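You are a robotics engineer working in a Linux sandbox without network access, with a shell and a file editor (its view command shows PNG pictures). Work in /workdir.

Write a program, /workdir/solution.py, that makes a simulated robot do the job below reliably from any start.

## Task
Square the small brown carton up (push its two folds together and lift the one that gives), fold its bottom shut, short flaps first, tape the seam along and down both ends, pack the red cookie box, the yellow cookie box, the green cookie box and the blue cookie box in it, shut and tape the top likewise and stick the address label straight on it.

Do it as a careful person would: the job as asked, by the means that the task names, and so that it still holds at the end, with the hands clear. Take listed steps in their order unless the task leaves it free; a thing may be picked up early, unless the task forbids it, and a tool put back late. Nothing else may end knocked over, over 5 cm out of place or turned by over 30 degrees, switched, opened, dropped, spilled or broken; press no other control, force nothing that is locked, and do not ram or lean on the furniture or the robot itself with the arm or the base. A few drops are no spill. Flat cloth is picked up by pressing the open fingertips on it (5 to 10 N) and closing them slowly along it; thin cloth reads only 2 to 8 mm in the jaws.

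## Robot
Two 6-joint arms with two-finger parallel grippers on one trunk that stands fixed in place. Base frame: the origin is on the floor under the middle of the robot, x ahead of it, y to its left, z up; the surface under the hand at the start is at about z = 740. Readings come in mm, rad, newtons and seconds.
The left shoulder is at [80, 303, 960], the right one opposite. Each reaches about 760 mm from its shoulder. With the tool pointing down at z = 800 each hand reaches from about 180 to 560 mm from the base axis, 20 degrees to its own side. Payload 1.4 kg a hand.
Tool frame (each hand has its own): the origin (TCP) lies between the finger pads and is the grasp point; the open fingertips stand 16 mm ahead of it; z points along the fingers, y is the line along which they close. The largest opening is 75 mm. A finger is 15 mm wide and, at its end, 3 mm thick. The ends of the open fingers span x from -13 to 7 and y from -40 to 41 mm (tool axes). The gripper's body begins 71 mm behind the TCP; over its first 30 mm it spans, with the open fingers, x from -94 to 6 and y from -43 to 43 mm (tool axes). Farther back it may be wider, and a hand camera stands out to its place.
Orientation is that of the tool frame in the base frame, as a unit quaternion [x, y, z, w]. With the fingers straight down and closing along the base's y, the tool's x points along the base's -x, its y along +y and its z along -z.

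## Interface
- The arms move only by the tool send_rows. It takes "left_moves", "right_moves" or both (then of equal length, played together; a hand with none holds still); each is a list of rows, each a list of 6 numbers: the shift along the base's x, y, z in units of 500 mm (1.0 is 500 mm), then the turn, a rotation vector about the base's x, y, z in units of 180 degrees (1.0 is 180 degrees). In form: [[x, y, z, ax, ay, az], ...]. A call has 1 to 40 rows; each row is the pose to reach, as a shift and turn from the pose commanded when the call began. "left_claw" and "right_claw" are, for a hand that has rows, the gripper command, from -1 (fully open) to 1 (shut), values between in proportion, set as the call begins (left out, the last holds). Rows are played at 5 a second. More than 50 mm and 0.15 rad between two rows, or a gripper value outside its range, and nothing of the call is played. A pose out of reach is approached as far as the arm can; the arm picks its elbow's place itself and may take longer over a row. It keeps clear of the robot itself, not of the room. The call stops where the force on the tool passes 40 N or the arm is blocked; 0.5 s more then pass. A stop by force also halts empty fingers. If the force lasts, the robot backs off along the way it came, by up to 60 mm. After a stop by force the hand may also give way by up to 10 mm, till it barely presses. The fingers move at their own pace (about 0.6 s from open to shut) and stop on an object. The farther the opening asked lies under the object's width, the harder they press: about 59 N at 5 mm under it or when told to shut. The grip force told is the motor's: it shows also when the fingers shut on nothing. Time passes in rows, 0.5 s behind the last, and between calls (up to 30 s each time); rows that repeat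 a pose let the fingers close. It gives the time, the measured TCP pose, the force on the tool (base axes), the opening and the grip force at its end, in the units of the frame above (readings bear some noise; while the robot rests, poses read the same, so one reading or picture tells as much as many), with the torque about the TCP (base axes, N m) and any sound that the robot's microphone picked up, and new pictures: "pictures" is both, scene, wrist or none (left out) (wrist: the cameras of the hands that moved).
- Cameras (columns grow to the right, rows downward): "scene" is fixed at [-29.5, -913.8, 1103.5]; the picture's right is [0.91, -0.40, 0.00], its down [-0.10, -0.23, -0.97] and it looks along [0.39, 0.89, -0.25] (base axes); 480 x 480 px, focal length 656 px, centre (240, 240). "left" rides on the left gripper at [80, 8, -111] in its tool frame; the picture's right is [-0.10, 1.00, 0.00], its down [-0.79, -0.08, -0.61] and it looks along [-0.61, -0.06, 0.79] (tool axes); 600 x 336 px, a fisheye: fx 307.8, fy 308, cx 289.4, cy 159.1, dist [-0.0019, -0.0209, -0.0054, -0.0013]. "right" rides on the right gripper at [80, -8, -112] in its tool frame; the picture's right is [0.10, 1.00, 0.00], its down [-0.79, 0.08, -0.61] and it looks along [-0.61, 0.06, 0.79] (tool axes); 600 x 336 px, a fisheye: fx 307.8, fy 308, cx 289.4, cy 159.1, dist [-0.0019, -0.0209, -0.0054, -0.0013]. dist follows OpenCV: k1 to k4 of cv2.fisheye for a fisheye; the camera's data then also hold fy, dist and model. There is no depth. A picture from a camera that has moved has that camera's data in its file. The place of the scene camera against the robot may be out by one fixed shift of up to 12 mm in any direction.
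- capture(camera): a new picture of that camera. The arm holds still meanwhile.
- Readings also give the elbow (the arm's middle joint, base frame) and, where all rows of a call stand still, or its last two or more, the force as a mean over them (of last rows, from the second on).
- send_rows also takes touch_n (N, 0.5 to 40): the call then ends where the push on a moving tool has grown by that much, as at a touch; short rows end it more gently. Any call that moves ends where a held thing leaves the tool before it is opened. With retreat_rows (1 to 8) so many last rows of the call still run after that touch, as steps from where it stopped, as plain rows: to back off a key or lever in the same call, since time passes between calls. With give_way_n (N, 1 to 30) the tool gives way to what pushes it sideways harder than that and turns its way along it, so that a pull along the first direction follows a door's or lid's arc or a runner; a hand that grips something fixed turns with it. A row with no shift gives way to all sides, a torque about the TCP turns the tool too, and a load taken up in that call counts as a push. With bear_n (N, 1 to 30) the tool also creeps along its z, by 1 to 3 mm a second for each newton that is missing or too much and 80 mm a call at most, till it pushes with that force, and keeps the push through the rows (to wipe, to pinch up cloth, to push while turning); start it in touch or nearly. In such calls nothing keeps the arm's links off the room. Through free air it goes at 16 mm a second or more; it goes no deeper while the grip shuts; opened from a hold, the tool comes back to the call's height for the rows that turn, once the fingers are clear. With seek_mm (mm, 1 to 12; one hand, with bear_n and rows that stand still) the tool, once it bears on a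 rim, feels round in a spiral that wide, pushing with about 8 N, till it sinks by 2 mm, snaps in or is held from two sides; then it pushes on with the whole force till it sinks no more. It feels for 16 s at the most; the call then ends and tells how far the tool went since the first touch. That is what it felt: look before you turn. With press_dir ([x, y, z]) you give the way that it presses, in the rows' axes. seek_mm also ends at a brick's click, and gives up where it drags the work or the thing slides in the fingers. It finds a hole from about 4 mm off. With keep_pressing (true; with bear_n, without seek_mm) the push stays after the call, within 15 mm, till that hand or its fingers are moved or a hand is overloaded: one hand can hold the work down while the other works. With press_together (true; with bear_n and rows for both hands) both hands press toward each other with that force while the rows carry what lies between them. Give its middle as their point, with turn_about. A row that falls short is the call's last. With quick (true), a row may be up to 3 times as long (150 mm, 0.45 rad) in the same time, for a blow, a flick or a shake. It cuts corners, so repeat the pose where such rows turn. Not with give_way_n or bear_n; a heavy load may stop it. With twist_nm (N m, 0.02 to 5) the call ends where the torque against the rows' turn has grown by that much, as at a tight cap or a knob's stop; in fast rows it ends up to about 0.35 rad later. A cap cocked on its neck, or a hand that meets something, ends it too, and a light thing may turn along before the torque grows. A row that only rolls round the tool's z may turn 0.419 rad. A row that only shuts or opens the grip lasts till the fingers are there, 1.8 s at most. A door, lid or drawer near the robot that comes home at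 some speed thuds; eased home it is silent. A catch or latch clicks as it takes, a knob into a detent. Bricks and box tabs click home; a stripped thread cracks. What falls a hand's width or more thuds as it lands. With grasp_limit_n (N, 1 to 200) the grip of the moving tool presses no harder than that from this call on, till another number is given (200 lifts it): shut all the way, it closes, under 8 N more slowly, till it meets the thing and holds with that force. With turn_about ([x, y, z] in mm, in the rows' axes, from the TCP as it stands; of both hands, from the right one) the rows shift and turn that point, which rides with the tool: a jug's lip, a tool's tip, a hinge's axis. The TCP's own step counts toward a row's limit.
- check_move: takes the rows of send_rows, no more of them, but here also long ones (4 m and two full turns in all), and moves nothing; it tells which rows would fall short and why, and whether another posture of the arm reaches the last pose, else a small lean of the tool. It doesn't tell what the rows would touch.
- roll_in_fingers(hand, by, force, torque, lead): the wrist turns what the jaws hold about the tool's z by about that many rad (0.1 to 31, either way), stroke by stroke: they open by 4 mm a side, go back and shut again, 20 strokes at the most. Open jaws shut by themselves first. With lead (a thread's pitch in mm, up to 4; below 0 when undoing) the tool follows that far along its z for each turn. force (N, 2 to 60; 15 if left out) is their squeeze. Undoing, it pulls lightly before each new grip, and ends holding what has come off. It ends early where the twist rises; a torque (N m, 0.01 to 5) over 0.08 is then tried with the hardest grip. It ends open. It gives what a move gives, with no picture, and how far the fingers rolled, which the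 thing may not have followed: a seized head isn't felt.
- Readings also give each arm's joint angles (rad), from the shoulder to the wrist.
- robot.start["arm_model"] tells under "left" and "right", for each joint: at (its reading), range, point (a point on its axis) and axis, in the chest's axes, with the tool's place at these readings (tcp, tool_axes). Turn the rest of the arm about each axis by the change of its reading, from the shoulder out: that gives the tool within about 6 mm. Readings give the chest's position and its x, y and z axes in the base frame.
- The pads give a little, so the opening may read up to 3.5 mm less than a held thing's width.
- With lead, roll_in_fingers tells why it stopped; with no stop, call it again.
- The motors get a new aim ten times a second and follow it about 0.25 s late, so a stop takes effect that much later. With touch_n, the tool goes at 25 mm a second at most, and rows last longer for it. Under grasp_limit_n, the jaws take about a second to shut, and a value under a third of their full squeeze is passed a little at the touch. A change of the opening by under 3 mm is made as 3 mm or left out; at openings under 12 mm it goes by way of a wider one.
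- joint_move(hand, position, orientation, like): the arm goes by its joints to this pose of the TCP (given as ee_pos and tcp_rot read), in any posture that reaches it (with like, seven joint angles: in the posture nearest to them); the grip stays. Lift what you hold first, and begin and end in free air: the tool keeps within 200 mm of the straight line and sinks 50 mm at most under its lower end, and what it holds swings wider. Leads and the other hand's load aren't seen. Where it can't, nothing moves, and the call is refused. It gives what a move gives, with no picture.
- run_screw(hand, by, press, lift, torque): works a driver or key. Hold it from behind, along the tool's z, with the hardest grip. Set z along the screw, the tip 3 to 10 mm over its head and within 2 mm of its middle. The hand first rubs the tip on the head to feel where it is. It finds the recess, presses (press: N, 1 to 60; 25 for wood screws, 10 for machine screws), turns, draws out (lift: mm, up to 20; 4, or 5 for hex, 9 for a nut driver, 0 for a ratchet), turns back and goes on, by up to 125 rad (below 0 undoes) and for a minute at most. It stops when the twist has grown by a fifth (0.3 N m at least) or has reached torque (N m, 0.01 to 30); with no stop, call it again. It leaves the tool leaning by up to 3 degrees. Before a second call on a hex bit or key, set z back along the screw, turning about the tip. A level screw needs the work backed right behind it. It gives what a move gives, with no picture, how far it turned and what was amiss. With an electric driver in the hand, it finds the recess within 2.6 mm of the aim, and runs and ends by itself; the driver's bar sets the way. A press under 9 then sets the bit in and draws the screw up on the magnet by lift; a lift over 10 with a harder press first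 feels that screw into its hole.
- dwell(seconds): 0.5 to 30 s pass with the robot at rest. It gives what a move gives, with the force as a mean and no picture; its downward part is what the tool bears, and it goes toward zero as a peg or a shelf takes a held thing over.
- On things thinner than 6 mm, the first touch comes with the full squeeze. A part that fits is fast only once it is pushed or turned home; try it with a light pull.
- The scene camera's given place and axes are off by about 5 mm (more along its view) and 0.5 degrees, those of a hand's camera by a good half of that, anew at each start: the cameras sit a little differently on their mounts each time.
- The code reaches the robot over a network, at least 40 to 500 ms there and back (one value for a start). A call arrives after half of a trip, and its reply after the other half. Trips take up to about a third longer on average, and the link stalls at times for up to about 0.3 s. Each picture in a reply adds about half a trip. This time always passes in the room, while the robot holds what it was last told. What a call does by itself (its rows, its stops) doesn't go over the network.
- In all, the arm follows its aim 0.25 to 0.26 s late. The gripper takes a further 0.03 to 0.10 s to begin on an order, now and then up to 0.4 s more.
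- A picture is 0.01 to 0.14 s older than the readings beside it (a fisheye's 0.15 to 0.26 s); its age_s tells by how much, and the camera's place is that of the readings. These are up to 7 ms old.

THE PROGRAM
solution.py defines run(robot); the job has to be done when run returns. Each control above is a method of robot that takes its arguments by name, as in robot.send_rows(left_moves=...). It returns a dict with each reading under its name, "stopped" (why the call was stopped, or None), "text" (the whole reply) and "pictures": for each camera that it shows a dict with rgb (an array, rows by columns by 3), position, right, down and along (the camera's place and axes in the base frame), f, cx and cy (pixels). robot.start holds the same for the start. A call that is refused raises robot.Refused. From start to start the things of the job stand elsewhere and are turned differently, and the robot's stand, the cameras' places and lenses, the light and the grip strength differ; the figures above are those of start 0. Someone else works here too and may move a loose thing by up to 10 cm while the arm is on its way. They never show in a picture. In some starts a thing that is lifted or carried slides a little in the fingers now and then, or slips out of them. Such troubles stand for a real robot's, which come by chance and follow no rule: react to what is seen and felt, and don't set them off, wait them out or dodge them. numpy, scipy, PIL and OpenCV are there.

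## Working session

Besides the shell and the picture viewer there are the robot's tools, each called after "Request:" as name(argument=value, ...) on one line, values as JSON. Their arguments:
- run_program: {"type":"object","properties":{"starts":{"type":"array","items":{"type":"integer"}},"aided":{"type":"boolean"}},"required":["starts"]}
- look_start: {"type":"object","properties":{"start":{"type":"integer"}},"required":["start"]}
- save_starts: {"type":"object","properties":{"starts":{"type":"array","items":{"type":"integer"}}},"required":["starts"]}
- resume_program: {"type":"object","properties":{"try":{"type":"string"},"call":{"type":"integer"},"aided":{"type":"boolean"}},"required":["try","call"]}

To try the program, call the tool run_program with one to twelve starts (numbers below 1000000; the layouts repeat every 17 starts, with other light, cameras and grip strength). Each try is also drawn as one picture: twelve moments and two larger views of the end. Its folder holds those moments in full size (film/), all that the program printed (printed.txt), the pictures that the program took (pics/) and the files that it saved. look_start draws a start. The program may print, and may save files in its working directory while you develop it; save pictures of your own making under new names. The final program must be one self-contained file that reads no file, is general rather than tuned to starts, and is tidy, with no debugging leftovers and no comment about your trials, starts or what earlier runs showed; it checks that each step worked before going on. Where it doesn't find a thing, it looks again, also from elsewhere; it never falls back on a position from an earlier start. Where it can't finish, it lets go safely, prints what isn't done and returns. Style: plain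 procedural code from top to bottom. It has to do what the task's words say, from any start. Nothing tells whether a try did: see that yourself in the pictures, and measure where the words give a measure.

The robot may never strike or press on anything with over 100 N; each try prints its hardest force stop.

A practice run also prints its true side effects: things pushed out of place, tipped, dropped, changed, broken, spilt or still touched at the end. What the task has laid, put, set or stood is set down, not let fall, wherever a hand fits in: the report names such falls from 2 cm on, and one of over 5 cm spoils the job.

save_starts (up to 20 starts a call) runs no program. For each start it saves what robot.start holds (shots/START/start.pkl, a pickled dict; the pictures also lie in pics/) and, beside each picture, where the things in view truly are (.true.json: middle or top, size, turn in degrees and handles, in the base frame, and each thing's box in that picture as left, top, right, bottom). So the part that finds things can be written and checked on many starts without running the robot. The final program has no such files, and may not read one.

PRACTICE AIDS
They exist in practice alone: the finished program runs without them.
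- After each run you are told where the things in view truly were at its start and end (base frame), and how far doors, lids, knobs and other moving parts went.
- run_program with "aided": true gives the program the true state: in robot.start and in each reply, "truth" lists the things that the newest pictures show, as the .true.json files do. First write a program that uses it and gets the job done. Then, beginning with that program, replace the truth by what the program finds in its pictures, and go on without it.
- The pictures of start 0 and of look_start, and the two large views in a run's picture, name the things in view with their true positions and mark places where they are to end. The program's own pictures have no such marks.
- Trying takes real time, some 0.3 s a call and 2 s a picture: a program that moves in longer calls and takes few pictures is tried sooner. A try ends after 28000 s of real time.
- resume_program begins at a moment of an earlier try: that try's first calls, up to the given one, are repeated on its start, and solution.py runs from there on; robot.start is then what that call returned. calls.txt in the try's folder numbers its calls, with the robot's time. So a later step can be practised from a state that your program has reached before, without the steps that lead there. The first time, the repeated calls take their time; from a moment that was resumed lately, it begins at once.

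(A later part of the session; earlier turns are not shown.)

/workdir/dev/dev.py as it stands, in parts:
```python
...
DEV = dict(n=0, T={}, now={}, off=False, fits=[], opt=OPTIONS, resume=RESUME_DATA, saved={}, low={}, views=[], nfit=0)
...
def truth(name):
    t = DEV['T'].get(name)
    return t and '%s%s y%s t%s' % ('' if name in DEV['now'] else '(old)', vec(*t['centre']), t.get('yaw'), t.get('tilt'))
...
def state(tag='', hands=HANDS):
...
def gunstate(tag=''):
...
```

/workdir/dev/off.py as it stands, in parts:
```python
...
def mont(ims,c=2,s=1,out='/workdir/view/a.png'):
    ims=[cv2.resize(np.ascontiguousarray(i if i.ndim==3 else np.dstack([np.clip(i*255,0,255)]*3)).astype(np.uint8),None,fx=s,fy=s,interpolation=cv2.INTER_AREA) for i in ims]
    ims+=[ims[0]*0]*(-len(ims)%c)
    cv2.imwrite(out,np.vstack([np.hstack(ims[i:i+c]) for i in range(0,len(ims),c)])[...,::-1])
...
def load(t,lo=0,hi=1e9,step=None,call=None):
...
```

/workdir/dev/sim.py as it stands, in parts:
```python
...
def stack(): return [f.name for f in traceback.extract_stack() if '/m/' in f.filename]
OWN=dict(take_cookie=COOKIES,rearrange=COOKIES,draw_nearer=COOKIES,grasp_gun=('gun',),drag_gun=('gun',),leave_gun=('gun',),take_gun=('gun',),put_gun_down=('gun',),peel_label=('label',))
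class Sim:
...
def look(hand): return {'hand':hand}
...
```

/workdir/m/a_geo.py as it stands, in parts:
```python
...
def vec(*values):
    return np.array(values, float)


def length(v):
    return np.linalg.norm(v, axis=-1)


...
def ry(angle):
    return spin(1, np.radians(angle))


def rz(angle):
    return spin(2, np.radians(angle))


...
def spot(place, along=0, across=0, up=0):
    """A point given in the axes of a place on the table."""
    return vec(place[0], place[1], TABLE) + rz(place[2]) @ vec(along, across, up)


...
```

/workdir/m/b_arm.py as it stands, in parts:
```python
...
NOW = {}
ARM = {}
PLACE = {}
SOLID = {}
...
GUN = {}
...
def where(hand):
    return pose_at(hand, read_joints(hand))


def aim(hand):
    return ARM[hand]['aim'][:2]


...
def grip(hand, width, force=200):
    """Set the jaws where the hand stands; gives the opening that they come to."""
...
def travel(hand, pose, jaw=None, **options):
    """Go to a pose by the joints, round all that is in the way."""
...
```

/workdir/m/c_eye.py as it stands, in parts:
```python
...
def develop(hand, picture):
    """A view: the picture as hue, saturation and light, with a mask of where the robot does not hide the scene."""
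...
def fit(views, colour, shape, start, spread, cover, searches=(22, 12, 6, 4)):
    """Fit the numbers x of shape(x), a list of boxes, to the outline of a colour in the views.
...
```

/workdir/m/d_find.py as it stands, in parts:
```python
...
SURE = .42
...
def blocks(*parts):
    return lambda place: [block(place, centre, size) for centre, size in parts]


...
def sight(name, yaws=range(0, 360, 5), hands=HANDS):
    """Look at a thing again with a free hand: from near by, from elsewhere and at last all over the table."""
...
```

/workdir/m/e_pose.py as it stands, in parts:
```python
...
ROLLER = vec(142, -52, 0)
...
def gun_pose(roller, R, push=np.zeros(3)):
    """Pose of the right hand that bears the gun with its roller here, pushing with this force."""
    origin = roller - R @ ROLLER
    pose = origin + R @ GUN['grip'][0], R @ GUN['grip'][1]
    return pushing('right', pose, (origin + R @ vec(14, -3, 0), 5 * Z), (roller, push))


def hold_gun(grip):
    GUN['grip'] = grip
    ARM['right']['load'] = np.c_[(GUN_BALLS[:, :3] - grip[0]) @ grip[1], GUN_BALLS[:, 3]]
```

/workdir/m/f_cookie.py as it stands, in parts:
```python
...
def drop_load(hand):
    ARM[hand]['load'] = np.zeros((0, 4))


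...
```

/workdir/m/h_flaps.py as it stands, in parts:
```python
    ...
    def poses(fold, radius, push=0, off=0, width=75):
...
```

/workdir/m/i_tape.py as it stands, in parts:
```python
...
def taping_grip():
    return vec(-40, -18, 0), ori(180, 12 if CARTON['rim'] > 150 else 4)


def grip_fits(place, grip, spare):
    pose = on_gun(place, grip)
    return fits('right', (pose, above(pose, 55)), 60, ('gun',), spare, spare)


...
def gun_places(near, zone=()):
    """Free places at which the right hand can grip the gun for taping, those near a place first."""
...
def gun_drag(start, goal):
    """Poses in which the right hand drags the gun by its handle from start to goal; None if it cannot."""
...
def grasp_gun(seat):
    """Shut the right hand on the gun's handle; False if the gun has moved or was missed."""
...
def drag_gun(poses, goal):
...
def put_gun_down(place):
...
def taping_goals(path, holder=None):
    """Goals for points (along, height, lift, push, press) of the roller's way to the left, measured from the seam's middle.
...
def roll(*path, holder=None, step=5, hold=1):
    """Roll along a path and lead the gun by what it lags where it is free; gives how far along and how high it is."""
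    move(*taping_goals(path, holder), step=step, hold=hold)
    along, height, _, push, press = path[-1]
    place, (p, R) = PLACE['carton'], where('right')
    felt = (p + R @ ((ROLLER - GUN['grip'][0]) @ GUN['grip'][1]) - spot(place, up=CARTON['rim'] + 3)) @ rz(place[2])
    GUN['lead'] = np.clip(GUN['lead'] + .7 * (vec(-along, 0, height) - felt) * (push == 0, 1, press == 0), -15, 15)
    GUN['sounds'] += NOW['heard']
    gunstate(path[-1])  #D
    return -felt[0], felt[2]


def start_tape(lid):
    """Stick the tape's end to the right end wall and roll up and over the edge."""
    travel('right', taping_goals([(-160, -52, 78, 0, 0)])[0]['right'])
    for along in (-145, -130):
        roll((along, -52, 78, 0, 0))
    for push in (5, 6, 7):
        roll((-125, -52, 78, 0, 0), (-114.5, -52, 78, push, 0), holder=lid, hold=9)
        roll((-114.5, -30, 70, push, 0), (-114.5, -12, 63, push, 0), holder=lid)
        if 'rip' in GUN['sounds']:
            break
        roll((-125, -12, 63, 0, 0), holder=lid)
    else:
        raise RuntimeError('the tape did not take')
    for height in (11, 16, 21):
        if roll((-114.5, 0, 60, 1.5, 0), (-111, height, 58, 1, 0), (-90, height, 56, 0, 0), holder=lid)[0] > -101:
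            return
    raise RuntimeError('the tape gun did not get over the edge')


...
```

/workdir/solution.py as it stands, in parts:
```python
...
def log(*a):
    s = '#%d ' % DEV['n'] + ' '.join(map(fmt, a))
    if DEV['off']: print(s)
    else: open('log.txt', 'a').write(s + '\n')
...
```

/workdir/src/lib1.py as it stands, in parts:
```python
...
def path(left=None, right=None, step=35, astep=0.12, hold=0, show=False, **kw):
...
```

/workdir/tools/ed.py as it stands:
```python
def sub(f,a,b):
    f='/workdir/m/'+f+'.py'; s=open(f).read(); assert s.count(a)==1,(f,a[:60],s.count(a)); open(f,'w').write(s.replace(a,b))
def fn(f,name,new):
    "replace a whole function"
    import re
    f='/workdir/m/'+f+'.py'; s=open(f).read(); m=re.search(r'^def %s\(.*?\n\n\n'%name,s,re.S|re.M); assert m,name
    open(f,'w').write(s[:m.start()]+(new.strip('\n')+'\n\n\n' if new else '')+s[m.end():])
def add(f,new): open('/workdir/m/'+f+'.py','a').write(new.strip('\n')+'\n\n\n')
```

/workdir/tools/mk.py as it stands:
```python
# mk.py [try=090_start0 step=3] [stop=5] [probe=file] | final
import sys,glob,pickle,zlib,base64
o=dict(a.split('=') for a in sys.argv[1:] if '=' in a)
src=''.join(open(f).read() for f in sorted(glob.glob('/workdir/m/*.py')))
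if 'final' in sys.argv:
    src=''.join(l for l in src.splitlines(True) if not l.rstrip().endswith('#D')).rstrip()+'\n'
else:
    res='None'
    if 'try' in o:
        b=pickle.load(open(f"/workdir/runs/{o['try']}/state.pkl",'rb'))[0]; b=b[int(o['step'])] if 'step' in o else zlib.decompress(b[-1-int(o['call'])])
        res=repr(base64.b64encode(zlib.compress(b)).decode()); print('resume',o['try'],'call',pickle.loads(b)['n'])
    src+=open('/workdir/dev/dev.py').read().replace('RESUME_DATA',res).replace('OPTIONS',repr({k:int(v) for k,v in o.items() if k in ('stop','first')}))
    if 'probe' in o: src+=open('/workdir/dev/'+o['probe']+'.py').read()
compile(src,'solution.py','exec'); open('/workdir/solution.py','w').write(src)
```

View /workdir/runs/122_start8/film.png

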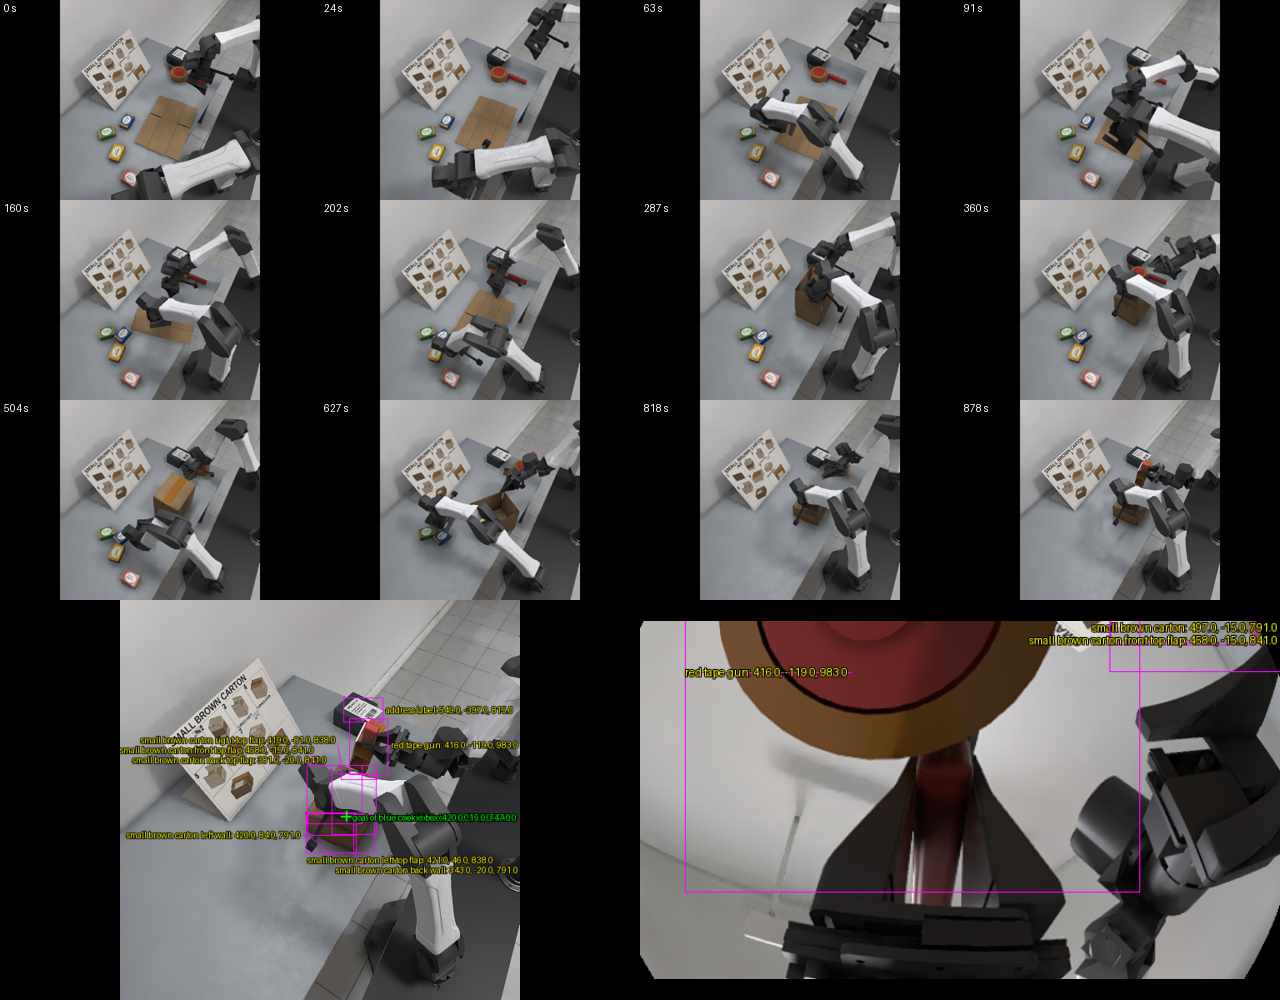

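```bash
cd /workdir && cat > /tmp/a.py <<'EOF'
import re,glob,pickle
for f in sorted(glob.glob('runs/11[69]_*/log.txt')+glob.glob('runs/120_*/log.txt')):
    t=f.split('/')[1]; o=''
    try: raw=pickle.load(open(f'runs/{t}/state.pkl','rb'))[1]; gf=max(max(r[3]['right_grasp_force'],r[3]['left_grasp_force']) for r in raw)
    except: gf=0
    for l in open(f):
        m=re.search(r' g \[(-?\d+) (-?\d+) (-?\d+)\]',l)
        if m:
            if 'lifted' in l: o+='\n  '
            o+=m[3]+' '
    if o: print(t,'grip',gf,o)
EOF
python3 /tmp/a.py; grep -h "(-114.5, -12, 63" runs/119_*/log.txt runs/120_*/log.txt | cut -c1-70
```

```text
119_start3 grip 56.2 
  1 4 4 3 3 4 4 4 3 4 3 3 6 7 7 6 6 7 3 5 
119_start4 grip 55.5 
  -1 2 2 3 2 2 3 3 2 3 3 3 2 6 6 5 6 5 5 3 4 
119_start5 grip 57.0 
  1 3 3 3 3 3 3 2 1 2 1 1 4 5 3 4 4 4 1 6 
  -1 1 0 0 0 1 0 -1 -1 -1 -2 -2 2 1 1 1 -2 2 
119_start7 grip 60.2 
  0 1 1 1 1 2 1 1 0 0 0 0 3 3 3 3 3 4 0 2 
  1 1 1 1 1 1 1 0 0 0 0 0 3 2 2 2 0 3 
120_start10 grip 60.6 
  0 -1 -1 -1 -1 -1 -1 -3 -3 -3 -4 -4 0 -1 -2 0 -1 -1 -4 1 
  -2 -3 -3 -3 -2 -2 
120_start12 grip 59.2 
  0 4 4 4 5 5 5 5 4 4 4 3 6 7 6 6 5 7 3 7 
120_start13 grip 56.4 
  0 0 0 -1 0 -1 -1 -1 -1 -2 -2 -2 1 0 0 1 1 1 -3 2 
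  0 -1 -1 -1 -1 -1 -2 -2 -3 -3 -3 -3 0 0 -1 0 -4 1 
120_start14 grip 60.3 
  -2 2 1 1 2 1 1 0 -2 -1 -3 -3 0 0 0 0 0 0 -2 3 
  0 3 2 2 2 1 1 0 -1 -2 -2 -3 1 0 -1 1 -2 4 
120_start8 grip 58.4 
  -3 0 0 0 0 1 0 -1 -1 -1 -2 -2 1 1 1 1 0 1 -2 3 
  -1 -6 -6 -6 -6 -6 
120_start9 grip 60.7 
  -1 0 0 -1 1 1 0 0 0 -1 0 0 3 2 2 1 2 2 -1 3 
  1 1 1 1 1 2 2 1 1 0 0 -1 3 2 2 4 0 3 
#219 (-114.5, -12, 63, 4.5, 0) rol [-114 -1 -14] e64 ln-0 y-0 g [-2 3 
#231 (-114.5, -12, 63, 5.5, 0) rol [-115 -5 -10] e64 ln-0 y0 g [2 0 2]
#197 (-114.5, -12, 63, 4.5, 0) rol [-116 -4 -13] e64 ln-0 y0 g [-3 1 3
#375 (-114.5, -12, 63, 4.5, 0) rol [-114 -4 -10] e64 ln-0 y2 g [-3 0 0
#208 (-114.5, -12, 63, 4.5, 0) rol [-114 -1 -12] e64 ln-1 y-0 g [-3 2 
#378 (-114.5, -12, 63, 4.5, 0) rol [-112 0 -15] e64 ln-1 y3 g [-4 3 1]
#243 (-114.5, -12, 63, 4.5, 0) rol [-115 -2 -14] e65 ln-1 y1 g [-7 2 -
#255 (-114.5, -12, 63, 4.5, 0) rol [-117 -2 -14] e64 ln-0 y0 g [-3 -3 
#218 (-114.5, -12, 63, 4.5, 0) rol [-114 0 -14] e64 ln-1 y1 g [-3 2 0]
#413 (-114.5, -12, 63, 4.5, 0) rol [-111 1 -13] e64 ln-1 y2 g [-5 4 -1
#219 (-114.5, -12, 63, 4.5, 0) rol [-115 0 -15] e65 ln-1 y0 g [-2 2 2]
#408 (-114.5, -12, 63, 4.5, 0) rol [-111 2 -16] e64 ln-1 y2 g [-4 3 2]
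#209 (-114.5, -12, 63, 4.5, 0) rol [-116 -3 -9] e64 ln-0 y-1 g [-2 0 0
#208 (-114.5, -12, 63, 4.5, 0) rol [-117 1 -14] e64 ln-1 y0 g [-4 1 1]
#409 (-114.5, -12, 63, 4.5, 0) rol [-112 2 -14] e64 ln-1 y1 g [-2 1 1]
```

```bash
cd /workdir && cat > dev/p.py <<'EOF'
def probe():
    GUN.update(lead=np.zeros(3), skew=0, sounds='')
    look('right'); gunstate('ref'); log(truth('gun'))
    goal = taping_goals([(-160, -52, 78, 0, 0)])[0]['right']
    global go
    _go = go
    def go(hand, *poses, **o):
        log(len(poses))
        for k in range(0, len(poses), 5):
            _go(hand, *poses[k:k + 5], **o); gunstate(k); log(truth('gun'), NOW['right_opening'], NOW['right_grasp_force'], NOW['t'])
    travel('right', goal)
    go = _go
    look('right'); look('left'); gunstate('up'); log(truth('gun'))
EOF
python3 tools/mk.py try=120_start8 step=12 stop=12 probe=p
```

```text
resume 120_start8 call 397
```

Request:
resume_program(try="120_start8", call=397, aided=true)

```text
start 8: the program ran to its end; ended at 847 s after 7 calls; force stops 0; side effects: post carton back top is still touched; post carton front top is still touched; tape gun is still touched; picture: runs/123_start8/film.png
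truly, at the start (base frame, mm): red cookie box middle [408.0, 445.0, 759.0], turned 2.0 degrees; small brown carton inside top [445.0, 28.0, 818.0], turned 96.0 degrees; yellow cookie box middle [539.0, 376.0, 759.0], turned 101.0 degrees; green cookie box middle [653.0, 314.0, 759.0], turned -131.0 degrees; blue cookie box middle [600.0, 201.0, 759.0], turned -85.0 degrees; address label middle [549.0, -397.0, 815.0], turned -99.0 degrees; small brown carton left top flap middle [319.0, -10.0, 748.0], turned to 0.0 degrees (shut 90.0, open 0.0); small brown carton front top flap middle [313.0, 14.0, 741.0], turned to 0.0 degrees (shut 90.0, open 0.0); small brown carton left wall middle [403.0, -1.0, 748.0], turned to 2.0 degrees (shut 90.0, open 0.0); small brown carton left bottom flap middle [487.0, 7.0, 748.0], turned to 0.0 degrees (shut 90.0, open 0.0); small brown carton back top flap middle [297.0, 163.0, 750.0], turned to 0.0 degrees (shut 90.0, open 0.0); small brown carton front bottom flap middle [488.0, 33.0, 741.0], turned to 0.0 degrees (shut 90.0, open 0.0); small brown carton right top flap middle [298.0, 189.0, 744.0], turned to -0.0 degrees (shut 90.0, open 0.0); small brown carton back wall middle [385.0, 173.0, 750.0], turned to 178.0 degrees (shut 90.0, open 0.0); red tape gun middle [464.0, -268.0, 769.0], turned -1.0 degrees; small brown carton right wall middle [382.0, 198.0, 744.0], turned to 2.0 degrees (shut 90.0, open 0.0)
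truly, at the end (base frame, mm): small brown carton middle [496.0, -15.0, 791.0], turned -90.0 degrees; address label middle [549.0, -397.0, 815.0], turned -99.0 degrees; small brown carton left top flap middle [421.0, 46.0, 838.0], turned to 90.0 degrees (shut 90.0, open 0.0); red tape gun middle [422.0, -196.0, 947.0], turned -85.0 degrees; small brown carton back top flap middle [381.0, -20.0, 841.0], turned to 90.1 degrees (shut 90.0, open 0.0); small brown carton left wall middle [420.0, 84.0, 791.0], turned to 87.9 degrees (shut 90.0, open 0.0); small brown carton front top flap middle [458.0, -15.0, 841.0], turned to 90.3 degrees (shut 90.0, open 0.0); small brown carton back wall middle [343.0, -20.0, 791.0], turned to 92.1 degrees (shut 90.0, open 0.0); small brown carton right top flap middle [418.0, -81.0, 838.0], turned to 90.0 degrees (shut 90.0, open 0.0); small brown carton right wall middle [420.0, -119.0, 791.0], turned to 87.9 degrees (shut 90.0, open 0.0); label feeder middle [575.0, -401.0, 777.0], turned -99.0 degrees; carton leaflet middle [806.0, -36.0, 873.0], turned -90.0 degrees
truly, parts that move: small brown carton left top flap turns from 90 (shut) to 0 (open) degrees: 0 at the start, 0 to 90 on the way, 90 at the end; small brown carton front top flap turns from 90 (shut) to 0 (open) degrees: 0 at the start, 0 to 90.3 on the way, 90.3 at the end; small brown carton left wall turns from 90 (shut) to 0 (open) degrees: 2 at the start, 2 to 87.9 on the way, 87.9 at the end; small brown carton left bottom flap turns from 90 (shut) to 0 (open) degrees: 0 at the start, 0 to 0 on the way, 0 at the end; small brown carton back top flap turns from 90 (shut) to 0 (open) degrees: 0 at the start, 0 to 90.1 on the way, 90.1 at the end; small brown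 carton front bottom flap turns from 90 (shut) to 0 (open) degrees: 0 at the start, 0 to 0 on the way, 0 at the end; small brown carton right top flap turns from 90 (shut) to 0 (open) degrees: -0 at the start, -0 to 90 on the way, 90 at the end; small brown carton back wall turns from 90 (shut) to 0 (open) degrees: 178 at the start, 92.1 to 178 on the way, 92.1 at the end
OK to 12 # 397
```

```bash
cd /workdir && W=150 tools/l 123_start8; cat > /tmp/a.py <<'EOF'
exec(open('/workdir/dev/off.py').read())
v=load('123_start8'); mont([x['rgb'] for x in v])
EOF
tools/o
```

```text
#398 ref rol [-287 -56 -20] e-179 ln89 y86 g [-4 1 -1] F [1 0 -6] c [420 -18] -90
#398 [390. -431. 824.] y76.0 t0
#398 19
#399 0 rol [-180 0 -33] e149 ln59 y-24 g [-2 1 2] F [3 0 -3] c [420 -18] -90
#399 [447. -337. 866.] y121.0 t32 21.8 58.2 840.9
#400 5 rol [-168 -35 -47] e108 ln29 y-11 g [-2 0 1] F [2 0 -4] c [420 -18] -90
#400 [501. -271. 915.] y147.0 t62 21.8 57.9 843.5
#401 10 rol [-151 -93 20] e89 ln-1 y-6 g [-4 -1 2] F [2 2 -4] c [420 -18] -90
#401 [503. -215. 1012.] y-25.0 t92 21.8 58.3 845.0
#402 15 rol [-161 -2 -51] e78 ln-0 y1 g [-2 -1 0] F [1 0 -2] c [420 -18] -90
#402 [422. -196. 947.] y-85.0 t91 21.8 58.0 846.4
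#404 up rol [-161 -2 -51] e78 ln-0 y1 g [-2 -1 0] F [1 0 -2] c [420 -18] -90
#404 [422. -196. 947.] y-85.0 t91
```

View /workdir/view/a.png

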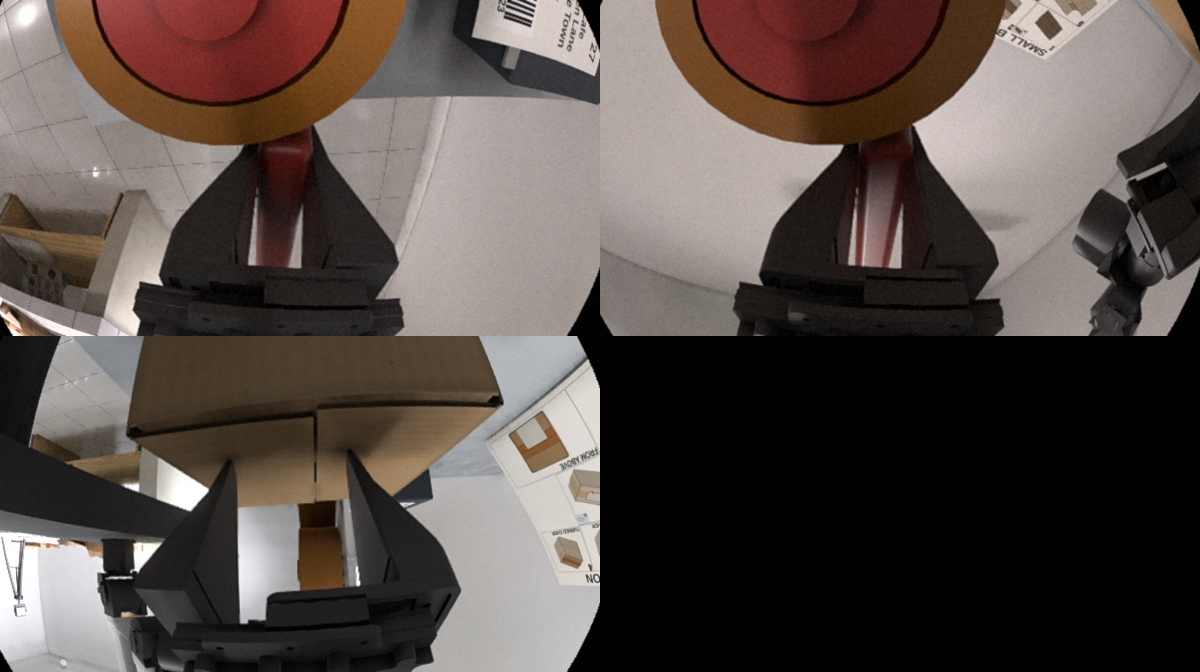

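```bash
cd /workdir && grep -B2 -A2 "held thing left" runs/1[012]*/log.txt | grep -v "^--" | cut -c6-190 | head -60; cat > /tmp/a.py <<'EOF'
exec(open('/workdir/dev/off.py').read())
load('123_start8',0,0,step=12); drop_load('right')
saved,raw,st=pickle.load(open('runs/123_start8/state.pkl','rb'))
film=cv2.imread('runs/122_start8/film.png')[621:979,640:1280,::-1]; film=cv2.resize(film,(600,336),interpolation=cv2.INTER_AREA)
ims=[]
for k,(n,h,p,now,T) in enumerate(raw[:2]+raw[1:2]):
    NOW.update(now); v=develop(h,dict(p,rgb=film if k==2 else cv2.imdecode(p['rgb'],1)))
    def hub(x):
        p, R = where('right'); G = R @ GUN['grip'][1].T @ ry(x[2])
        return [(p + G @ (vec(35 + x[0], 8 + x[1], 26) - GUN['grip'][0]), G @ rz(yaw), vec(36.5, 9.8, 1)) for yaw in range(0, 180, 30)]
    t=time.time(); print(fit([v],'red',hub,(0,0,0),vec(10,10,10),blocks(),(30,16,8,5)),time.time()-t); ims+=DEV['fits']
mont(ims,3,.7)
EOF
tools/o
```

```text
108_start0/log.txt-#105 tube [390.7 -16.2 -88.9 85.6] 0.70 miss [0.4 1.8 0.1]
108_start0/log.txt-#105 == 3 standing it bottom up t 204 cpu 22
108_start0/log.txt:#108 ! stopped in row 4 (right hand): the held thing left the tool; the commanded pose is now the measured one
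108_start0/log.txt-#110 pinched l d[0 0 -1] F[-1 0 -2] w0 r d[0 0 -1] F[0 0 -2] w2 mid [425 54 858] y-91 t24 th83 Bb-9
108_start0/log.txt-#111 turned l d[0 0 -1] F[1 0 -2] w0 r d[-2 -2 -1] F[-4 -1 -2] w2 mid [396 -8 878] y-90 t84 th83
110_start0/log.txt-#287 blue [406.5 434.1 79.3] 0.79 miss [-2.5 5.1 0.3]
110_start0/log.txt-#290 took blue (0, -8, 0) 51.2 [408. 430. 807.] y-100.0 t0
110_start0/log.txt:#291 ! stopped in row 9 (left hand): the held thing left the tool; the commanded pose is now the measured one
110_start0/log.txt:#291 FAIL a move was stopped (stopped in row 9 (left hand): the held thing left the tool; the commanded pose is now the measured one) ['pack', 'put_in', 'travel', 'go
117_start1/log.txt-#116 tube [419.7 -16.5 -90. 86.2] 0.95 miss [-1.3 2.5 0. ]
117_start1/log.txt-#116 == 3 standing it bottom up t 232 cpu 28
117_start1/log.txt:#119 ! stopped in row 5 (right hand): the held thing left the tool; the commanded pose is now the measured one
117_start1/log.txt-#121 pinched l d[0 0 -1] F[0 0 -1] w0 r d[-1 0 -2] F[-1 0 -1] w2 mid [456 51 858] y-91 t24 th83 Bb-8
117_start1/log.txt-#122 turned l d[0 0 -1] F[0 -1 -1] w0 r d[0 -2 -1] F[-3 0 -2] w2 mid [398 -14 878] y-90 t83 th83
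117_start3/log.txt-#138 tube [399. -13.7 -89.2 86.6] 0.83 miss [0.7 4.2 -0.2]
117_start3/log.txt-#138 == 3 standing it bottom up t 273 cpu 30
117_start3/log.txt:#141 ! stopped in row 6 (right hand): the held thing left the tool; the commanded pose is now the measured one
117_start3/log.txt-#143 pinched l d[-1 -1 -1] F[0 0 -1] w0 r d[-1 -1 -1] F[0 1 1] w2 mid [430 56 858] y-90 t24 th82 Bb-8
117_start3/log.txt-#144 turned l d[-1 -1 -1] F[0 0 0] w0 r d[-1 -2 -3] F[-3 -1 -3] w2 mid [396 -14 877] y-90 t83 th82
117_start4/log.txt-#90 carry blue [371.7 268.5 65.1] left (0, 5, 0) [491.1 490.7 162.4]
117_start4/log.txt-#93 blue [371.7 270.1 64.4] 0.74 miss [-1.3 -2.9 0.4]
117_start4/log.txt:#96 ! stopped in row 3 (left hand): the held thing left the tool; the commanded pose is now the measured one
117_start4/log.txt-#100 blue [374.3 275.7 64. ] 0.82 miss [1.3 2.7 -0. ]
117_start4/log.txt-#100 carry blue [374.3 275.7 64. ] left (0, 5, 0) [491.1 490.7 162.4]
117_start4/log.txt-#148 tube [421.5 -12.4 -88.6 87.2] 0.96 miss [-0.2 2.6 -0.6]
117_start4/log.txt-#148 == 3 standing it bottom up t 313 cpu 30
117_start4/log.txt:#151 ! stopped in row 6 (right hand): the held thing left the tool; the commanded pose is now the measured one
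117_start4/log.txt-#153 pinched l d[-2 0 -1] F[1 0 0] w0 r d[1 0 -1] F[0 0 -1] w2 mid [454 58 858] y-90 t24 th83 Bb-8
117_start4/log.txt-#154 turned l d[-2 0 -1] F[2 0 0] w0 r d[0 -1 -5] F[-4 -1 -3] w2 mid [396 -16 878] y-90 t84 th83
117_start5/log.txt-#112 tube [415.6 -16. -89.1 86.4] 0.88 miss [0.3 3. -0.1]
117_start5/log.txt-#112 == 3 standing it bottom up t 212 cpu 27
117_start5/log.txt:#115 ! stopped in row 7 (right hand): the held thing left the tool; the commanded pose is now the measured one
117_start5/log.txt-#117 pinched l d[0 0 -1] F[-2 -1 -1] w0 r d[-1 0 -2] F[0 1 1] w2 mid [450 52 858] y-91 t24 th84 Bb-8
117_start5/log.txt-#118 turned l d[0 0 -1] F[-1 0 -1] w0 r d[0 -1 -3] F[-5 -2 -1] w2 mid [396 -16 878] y-90 t83 th84
117_start7/log.txt-#116 tube [399. -15.4 -89.4 85.9] 0.87 miss [-1.3 3.6 -0.4]
117_start7/log.txt-#116 == 3 standing it bottom up t 232 cpu 28
117_start7/log.txt:#119 ! stopped in row 5 (right hand): the held thing left the tool; the commanded pose is now the measured one
117_start7/log.txt-#121 pinched l d[-1 -1 -1] F[-1 0 -1] w0 r d[1 -1 0] F[0 1 -2] w2 mid [439 52 858] y-91 t23 th82 Bb-10
117_start7/log.txt-#122 turned l d[-1 -1 -1] F[-2 0 -1] w0 r d[4 1 5] F[-3 -1 -1] w2 mid [407 -4 878] y-91 t79 th80 Bb-5
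119_start3/log.txt-#127 tube [400.5 -15. -88.6 86.6] 0.86 miss [-0.1 4.9 -0.6]
119_start3/log.txt-#127 == 3 standing it bottom up t 254 cpu 24
119_start3/log.txt:#130 ! stopped in row 5 (right hand): the held thing left the tool; the commanded pose is now the measured one
119_start3/log.txt-#132 pinched l d[1 1 1] F[0 -1 0] w0 r d[0 0 0] F[0 0 0] w2 mid [433 52 858] y-89 t24 th84 Bb-8
119_start3/log.txt-#133 turned l d[1 1 1] F[0 -2 0] w0 r d[0 -2 -3] F[-3 -1 -3] w2 mid [396 -18 877] y-90 t83 th84
119_start4/log.txt-#138 tube [420.3 -15.4 -87.7 87.2] 0.98 miss [0.7 1.6 0.3]
119_start4/log.txt-#138 == 3 standing it bottom up t 292 cpu 25
119_start4/log.txt:#141 ! stopped in row 4 (right hand): the held thing left the tool; the commanded pose is now the measured one
119_start4/log.txt-#143 pinched l d[-1 0 -1] F[-1 0 -2] w0 r d[1 0 -3] F[0 0 0] w2 mid [452 58 856] y-88 t24 th84 Bb-9
119_start4/log.txt-#144 turned l d[-1 0 -1] F[0 -1 -1] w0 r d[-1 -2 -2] F[-3 -1 -1] w2 mid [394 -14 880] y-90 t84 th84
119_start5/log.txt-#105 tube [421.1 -13.3 -89.6 86.1] 0.90 miss [1.1 3.7 0.4]
119_start5/log.txt-#105 == 3 standing it bottom up t 198 cpu 23
119_start5/log.txt:#108 ! stopped in row 6 (right hand): the held thing left the tool; the commanded pose is now the measured one
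119_start5/log.txt-#110 pinched l d[0 0 0] F[-1 -1 0] w0 r d[0 1 -1] F[0 0 0] w2 mid [456 56 858] y-90 t24 th84 Bb-8
119_start5/log.txt-#111 turned l d[0 0 0] F[-2 0 0] w0 r d[0 -1 -2] F[-2 -1 -1] w2 mid [398 -14 876] y-90 t83 th84
119_start6/log.txt-#149 tube [418.6 -16. -88.7 86.7] 0.87 miss [-1. 1.9 -0.7]
119_start6/log.txt-#149 == 3 standing it bottom up t 291 cpu 26
119_start6/log.txt:#152 ! stopped in row 7 (right hand): the held thing left the tool; the commanded pose is now the measured one
119_start6/log.txt-#154 pinched l d[0 0 0] F[-2 -1 0] w0 r d[1 0 2] F[1 0 -1] w2 mid [451 54 860] y-90 t25 th84 Bb-7
119_start6/log.txt-#155 turned l d[0 0 0] F[-2 -2 0] w0 r d[1 -1 -2] F[-1 0 -1] w2 mid [396 -16 878] y-91 t83 th84
119_start7/log.txt-#116 tube [399.8 -14.7 -89.8 85.9] 0.86 miss [-0.2 3.3 0.2]
(array([-1.2,  0.8,  2.5]), np.float64(0.65)) 0.05253744125366211
(array([-0.8,  0.2,  1.4]), np.float64(0.65)) 0.048815011978149414
(array([1.9, 0.1, 6.3]), np.float64(0.4)) 0.05417132377624512
```

View /workdir/view/a.png

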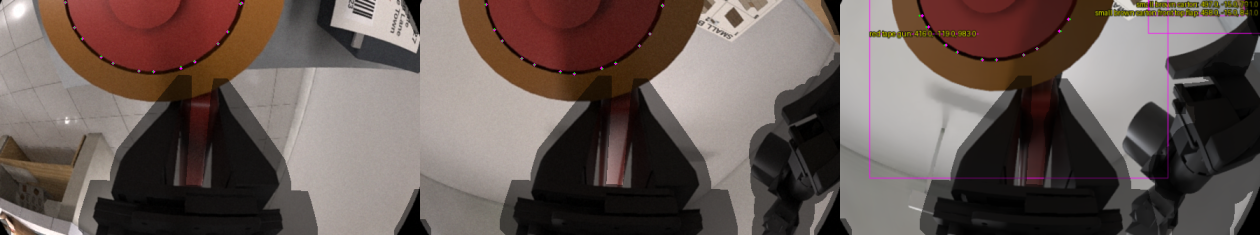

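```bash
cd /workdir && grep -h -B1 -A1 "left hand): the held" runs/119*/log.txt runs/120*/log.txt | cut -c1-110; W=130 tools/l 120_start12 274 290; grep -n "^28[01]\b\|^279" runs/120_start12/calls.txt | cut -c1-200; cat > /tmp/a.py <<'EOF'
exec(open('/workdir/dev/off.py').read())
for c in (280,281):
    load('120_start12',0,0,call=c); p,R=aim('right'); G=R@GUN['grip'][1].T; print(c,p,'x',G[:,0]*10,'z',G[:,2]*10, DEV['T']['gun'])
EOF
tools/o
```

```text
#286 took yellow (0, -8, 0) 49.6 [494. 413. 759.] y100.0 t0
#287 ! stopped in row 1 (left hand): the held thing left the tool; the commanded pose is now the measured one
#291 yellow [491.8 415.9 100.2] 0.80 miss [-2.2 2.9 0.2]
#274 (130, -54, 42, 0, 0) rol [128 8 -47] e43 ln-0 y0 g [0 -7 3] F [-1 -6 -4] c [424 -20] -93 Ft-4
#277 (-130, 55, 60, 0, 0) rol [-129 4 57] e61 ln-1 y-1 g [-4 -5 7] F [0 1 -4] c [424 -22] -92
#279 carton [423. -22.7 -91.5 -1.9] 0.94 miss [-1. -1.2 0.2]
#279 tape 0.78 0.35
#280 == 7 laying the tape gun aside t 649 cpu 41
#281 ! stopped in row 7 (right hand): the held thing left the tool; the commanded pose is now the measured one heard: thud
#281 FAIL a thing slipped from the right hand ['park_gun', 'put_gun_down', 'travel', 'go', 'move']
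279:279 646.2 s capture
280:280 649.1 s send_rows
281:281 652.2 s send_rows
280 [ 415.7  -88.1 1144.1] x [-0.2 -5.  -8.7] z [-10.    0.5   0. ] {'name': 'red tape gun', 'centre': [408.0, -117.0, 1126.0], 'size': [307.0, 125.0, 58.0], 'yaw': -89.0, 'tilt': 92, 'foot_
281 [ 537.4 -205.3 1030.1] x [-5.2 -1.7 -8.4] z [-8.4  2.9  4.7] {'name': 'red tape gun', 'centre': [488.0, -307.0, 807.0], 'size': [307.0, 125.0, 58.0], 'yaw': 154.0, 'tilt': 149, 'foot_top
```

```bash
cd /workdir && cat > /tmp/a.py <<'EOF'
exec(open('tools/ed.py').read())
fn('i_tape','take_gun','''
def watch_gun():
    """See by its hub how far the gun has slid and tipped in the fingers, and note that in the grip."""
    def hub(x):
        p, R = where('right')
        R = R @ turn.T @ ry(x[2])
        return [(p + R @ (vec(35 + x[0], 8 + x[1], 26) - at), R @ rz(yaw), vec(36.5, 9, 1)) for yaw in range(0, 180, 15)]

    at, turn = taping_grip()
    drop_load('right')
    seat, share = fit([look('right')], 'red', hub, ([np.zeros(3)] + GUN['seats'])[-1], vec(10, 10, 10), blocks(), (36, 20, 10, 5))
    GUN['seats'] += [seat] * int(share > SURE)
    slid = GUN['seats'][-1] - GUN['seats'][0] if GUN['seats'] else np.zeros(3)
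    log('seat', seat, share, slid)  #D
    hold_gun((at - X * slid[0], ry(-slid[2]) @ turn))
    return slid


def raise_gun():
    """Lift the gripped gun upright to the right end wall; if it has slid far by then, lay it down again."""
    GUN.update(taken=PLACE['gun'], seats=[], lead=np.zeros(3), skew=0, sounds='')
    watch_gun()
    del SOLID['gun']
    go('right', gun_pose(spot(PLACE['gun'], *ROLLER[:2], 85), rz(PLACE['gun'][2])), step=12, hold=1)
    gunstate('lifted')  #D
    travel('right', taping_goals([(-160, -52, 78, 0, 0)])[0]['right'])
    if length(watch_gun() * (1, 0, 2)) > 7:
        put_gun_down(GUN['taken'])
    return ARM['right']['holds']


def take_gun():
    """Take the gun up with the taping grip, first turning it on the table so that the wrist can."""
    for _ in range(8):
        place = sight('gun', hands=['right'])
        if not grip_fits(place, taping_grip(), 3):
            plan = next(((poses, goal) for goal in gun_places(place) for poses in [gun_drag(place, goal)] if poses), None)
            if plan is None:
                break
            drag_gun(*plan)
        elif grasp_gun(taping_grip()) and raise_gun():
            return
    raise RuntimeError('the tape gun could not be taken')
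''')
sub('i_tape',"    travel('right', taping_goals([(-160, -52, 78, 0, 0)])[0]['right'])\n    for along in","    for along in")
sub('i_tape',"    GUN.update(lead=np.zeros(3), skew=0, sounds='')\n","")
sub('i_tape',"    along, height, _, push, press = path[-1]\n","    watch_gun()\n    along, height, _, push, press = path[-1]\n")
sub('i_tape','''    for push in (5, 6, 7):
        roll((-125, -52, 78, 0, 0), (-114.5, -52, 78, push, 0), holder=lid, hold=9)
        roll((-114.5, -30, 70, push, 0), (-114.5, -12, 63, push, 0), holder=lid)
        if 'rip' in GUN['sounds']:
            break
        roll((-125, -12, 63, 0, 0), holder=lid)
    else:
        raise RuntimeError('the tape did not take')
''','''    for push in (4.5, 5.5, 6.5):
        roll((-125, -52, 78, 0, 0), (-114.5, -52, 78, push, 0), holder=lid, hold=9)
        if 'rip' in GUN['sounds']:
            break
    for height, lift in ((-32, 71), (-13, 63)):
        roll((-114.5, height, lift, min(push, 5), 0), holder=lid)
    if 'rip' not in GUN['sounds']:
        raise RuntimeError('the tape did not take')
''')
EOF
python3 /tmp/a.py; W=140 tools/l 119_start4 226 233
```

```text
#227 (-145, -52, 78, 0, 0) rol [-143 -5 -49] e79 ln-1 y0 g [2 -1 2] F [-1 -2 -3] c [404 -18] -96
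#228 (-130, -52, 78, 0, 0) rol [-130 -3 -50] e79 ln-1 y0 g [2 -2 2] F [0 -2 -4] c [404 -18] -96
#229 (-114.5, -52, 78, 4.5, 0) rol [-116 0 -58] e78 ln1 y1 g [2 0 3] F [-1 -5 -3] c [404 -18] -96
#230 !  heard: rip
#230 (-114.5, -52, 78, 5.5, 0) rol [-115 -1 -54] e78 ln0 y2 g [2 0 2] F [-1 -7 -4] c [404 -18] -96
#231 !  heard: rip, rip
#231 (-114.5, -12, 63, 5.5, 0) rol [-115 -5 -10] e64 ln-0 y0 g [2 0 2] F [-1 -7 -6] c [404 -17] -96
#232 (-90, 11, 56, 0, 0) rol [-92 -4 14] e56 ln-0 y0 g [1 -2 3] F [0 -2 -4] c [404 -17] -96
#233 !  heard: rip, rip
#233 (-55, 11.5, 56, 0, 6) rol [-62 -1 10] e56 ln0 y-0 g [0 -2 3] F [0 -2 1] c [404 -17] -96
```

```bash
cd /workdir && W=120 N=40 tools/l 120_start16 62 200; grep -h "carry" runs/119*/log.txt runs/120*/log.txt | sed -E 's/^#[0-9]+ carry //; s/\.[0-9]*//g' | cut -d')' -f1 | tr '\n' ';'
```

```text
#65 cal [455.4 8.4 265.3] 0.94 miss [-0.1 0.1 0.3]
#65 left [0.6 -0.1 1.2 0. 3.2 1.3] [6.6 -3. 4.6] [-0.5 -0.1 0.5] [0.1 -0.2 0. ]
#65 right [0.1 0.1 0.6 -1. -0.5 1.5] [0.1 -5.4 4.6] [3.1 -3.2 -4.2] [0.1 -0. 0.1]
#65 leaflet [840. -74. 0.] 1 
#65 gun [485.1 -319.6 7.4] 0.80 miss [2.1 0.4 1.4]
#65 label [551.5 -450.9 -4. ] 0.73 miss [1.5 -1.9 0. ]
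#65 red [493.4 416.7 32.2] 0.82 miss [-1.6 1.7 0.2]
#65 yellow [642. 335.4 42.2] 0.66 miss [-2. 2.4 -0.8]
#65 green [385.8 270.6 101.4] 0.79 miss [-1.2 2.6 -0.6]
#65 blue [680.4 -12.6 98.3] 0.59 miss [0.4 1.4 1.3]
#65 == 1 laying the carton straight t 115 cpu 20
#65 carry green [385.8 270.6 101.4] left (0, -8, 0) [376.7 432.9 18.5]
#68 green [385.8 270.6 101.4] 0.00 miss [-89.2 -25.4 0.4]
#70 weak green [473.8 298.6 105. ] 0.39
#70 green [474.2 296.8 104.3] 0.74 miss [-0.8 0.8 3.3]
#70 carry green [474.2 296.8 104.3] left (0, -8, 0) [376.7 432.9 18.5]
#73 green [474. 297.7 102.6] 0.53 miss [-1. 1.7 1.6]
#76 took green (0, -8, 0) 52.0 [472. 294. 809.] y102.0 t0
#81 green [374.5 431.1 17.9] 0.47 miss [-1.5 2.1 -0.1]
#81 carry blue [680.4 -12.6 98.3] left (180, 46, 24) [387.4 330. 174. ]
#84 blue [683.5 -17.8 97.7] 0.97 miss [3.5 -3.8 0.7]
#88 low slack left 1.04 [23. 75. 29. 27. 67. -40.]
#90 weak blue [647.6 -64.2 65. ] 0.24
#90 blue [647.6 -64.2 65. ] 0.05 miss [-33.4 -44.2 -38. ]
#92 blue [681.4 -13.1 102.3] 0.84 miss [0.4 6.9 -0.7]
#92 carry blue [681.4 -13.1 102.3] left (180, 46, 24) [387.4 330. 174. ]
#94 lag left [-3.7 0.4 -8.5]
#95 blue [683.5 -21.4 103.6] 0.70 miss [2.5 -1.4 0.6]
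#101 weak blue [614.7 63.3 130. ] 0.21
#101 blue [614.7 63.3 130. ] 0.00 miss [-67.3 86.3 23. ]
#103 blue [683.8 -20.2 106.6] 0.85 miss [1.8 2.8 -0.4]
#103 carry blue [683.8 -20.2 106.6] left (180, 46, 24) [387.4 330. 174. ]
#105 lag left [-3.4 2.8 -16.1]
#106 blue [684.9 -23.3 108.3] 0.43 miss [2.9 -0.3 1.3]
#112 weak blue [651.4 -71.4 60. ] 0.20
#112 blue [651.4 -71.4 60. ] 0.00 miss [-33.6 -43.4 -54. ]
#112 weak blue [651.4 -71.4 60. ] 0.20
#112 blue [651.4 -71.4 60. ] 0.00 miss [-33.6 -43.4 -54. ]
#112 weak blue [651.4 -71.4 60. ] 0.20
#112 blue [651.4 -71.4 60. ] 0.00 miss [-33.6 -43.4 -54. ]
yellow [360 302 105] left (0, -8, 0;blue [588 240 18] left (0, 18, 0;green [432 377 135] left (180, -8, 0;yellow [336 260 9] left (0, 5, 0;blue [499 222 27] left (0, 30, 0;yellow [541 222 1] left (0, 5, 0;blue [632 -96 17 ] right (0, 50, 0;blue [371 267 65] left (0, 5, 0;green [685 219 96] left (180, 40, 16;blue [574 223 160] left (180, 18, 0;green [352 488 62] left (0, 5, 0;blue [510 351 102] left (0, -8, 0;yellow [366 338 78] left (0, -8, 0;yellow [413 315 79] left (0, -8, 0;yellow [245 293 8] left (0, -8, 0;blue [480 228 122] left (180, 5, 0;red [289 332 55] left (0, -8, 0;yellow [410 270 12] left (0, -8, 0;blue [316 502 30] left (0, 18, 0;yellow [339 315 11] left (0, -8, 0;green [563 278 126] left (180, 18, 0;green [420 298 36] left (0, -8, 0;yellow [228 238 28] left (0, -8, 0;blue [434 178 67] left (0, -8, 0;red [388 402 111 ] left (0, -8, 0;yellow [351 283 130 ] left (180, -8, 0;blue [517 236 34] left (0, -8, 0;green [581 374 140] left (180, 18, 0;yellow [440 174 9] left (0, -8, 0;green [385 270 101] left (0, -8, 0;green [474 296 104] left (0, -8, 0;blue [680 -12 98] left (180, 46, 24;blue [681 -13 102] left (180, 46, 24;blue [683 -20 106] left (180, 46, 24;green [649 312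 47] left (0, 40, 0;blue [438 346 62] left (0, -8, 0;red [443 133 100 ] left (0, -8, 0;yellow [326 511 85 ] left (0, 18, 0;green [227 377 102] left (0, 40, 16;
```

```bash
cd /workdir && cat > /tmp/a.py <<'EOF'
exec(open('/workdir/dev/off.py').read())
v=load('120_start16',84,113); v=[x for x in v if x['n'] in (90,92,101,112)]
mont([np.where(x['open'][...,None]>.5,x['rgb'],x['rgb']//2) for x in v],2,.8)
EOF
tools/o; W=120 N=12 tools/l 120_start16 113 300
```

```text
#130 blue [676.9 -29.9 23.9] 0.38 miss [-8.1 -1.9 89.9]
#130 FAIL the blue was not found ['lay_flat_straight', 'make_room', 'rearrange', 'take_cookie', 'sight']
```

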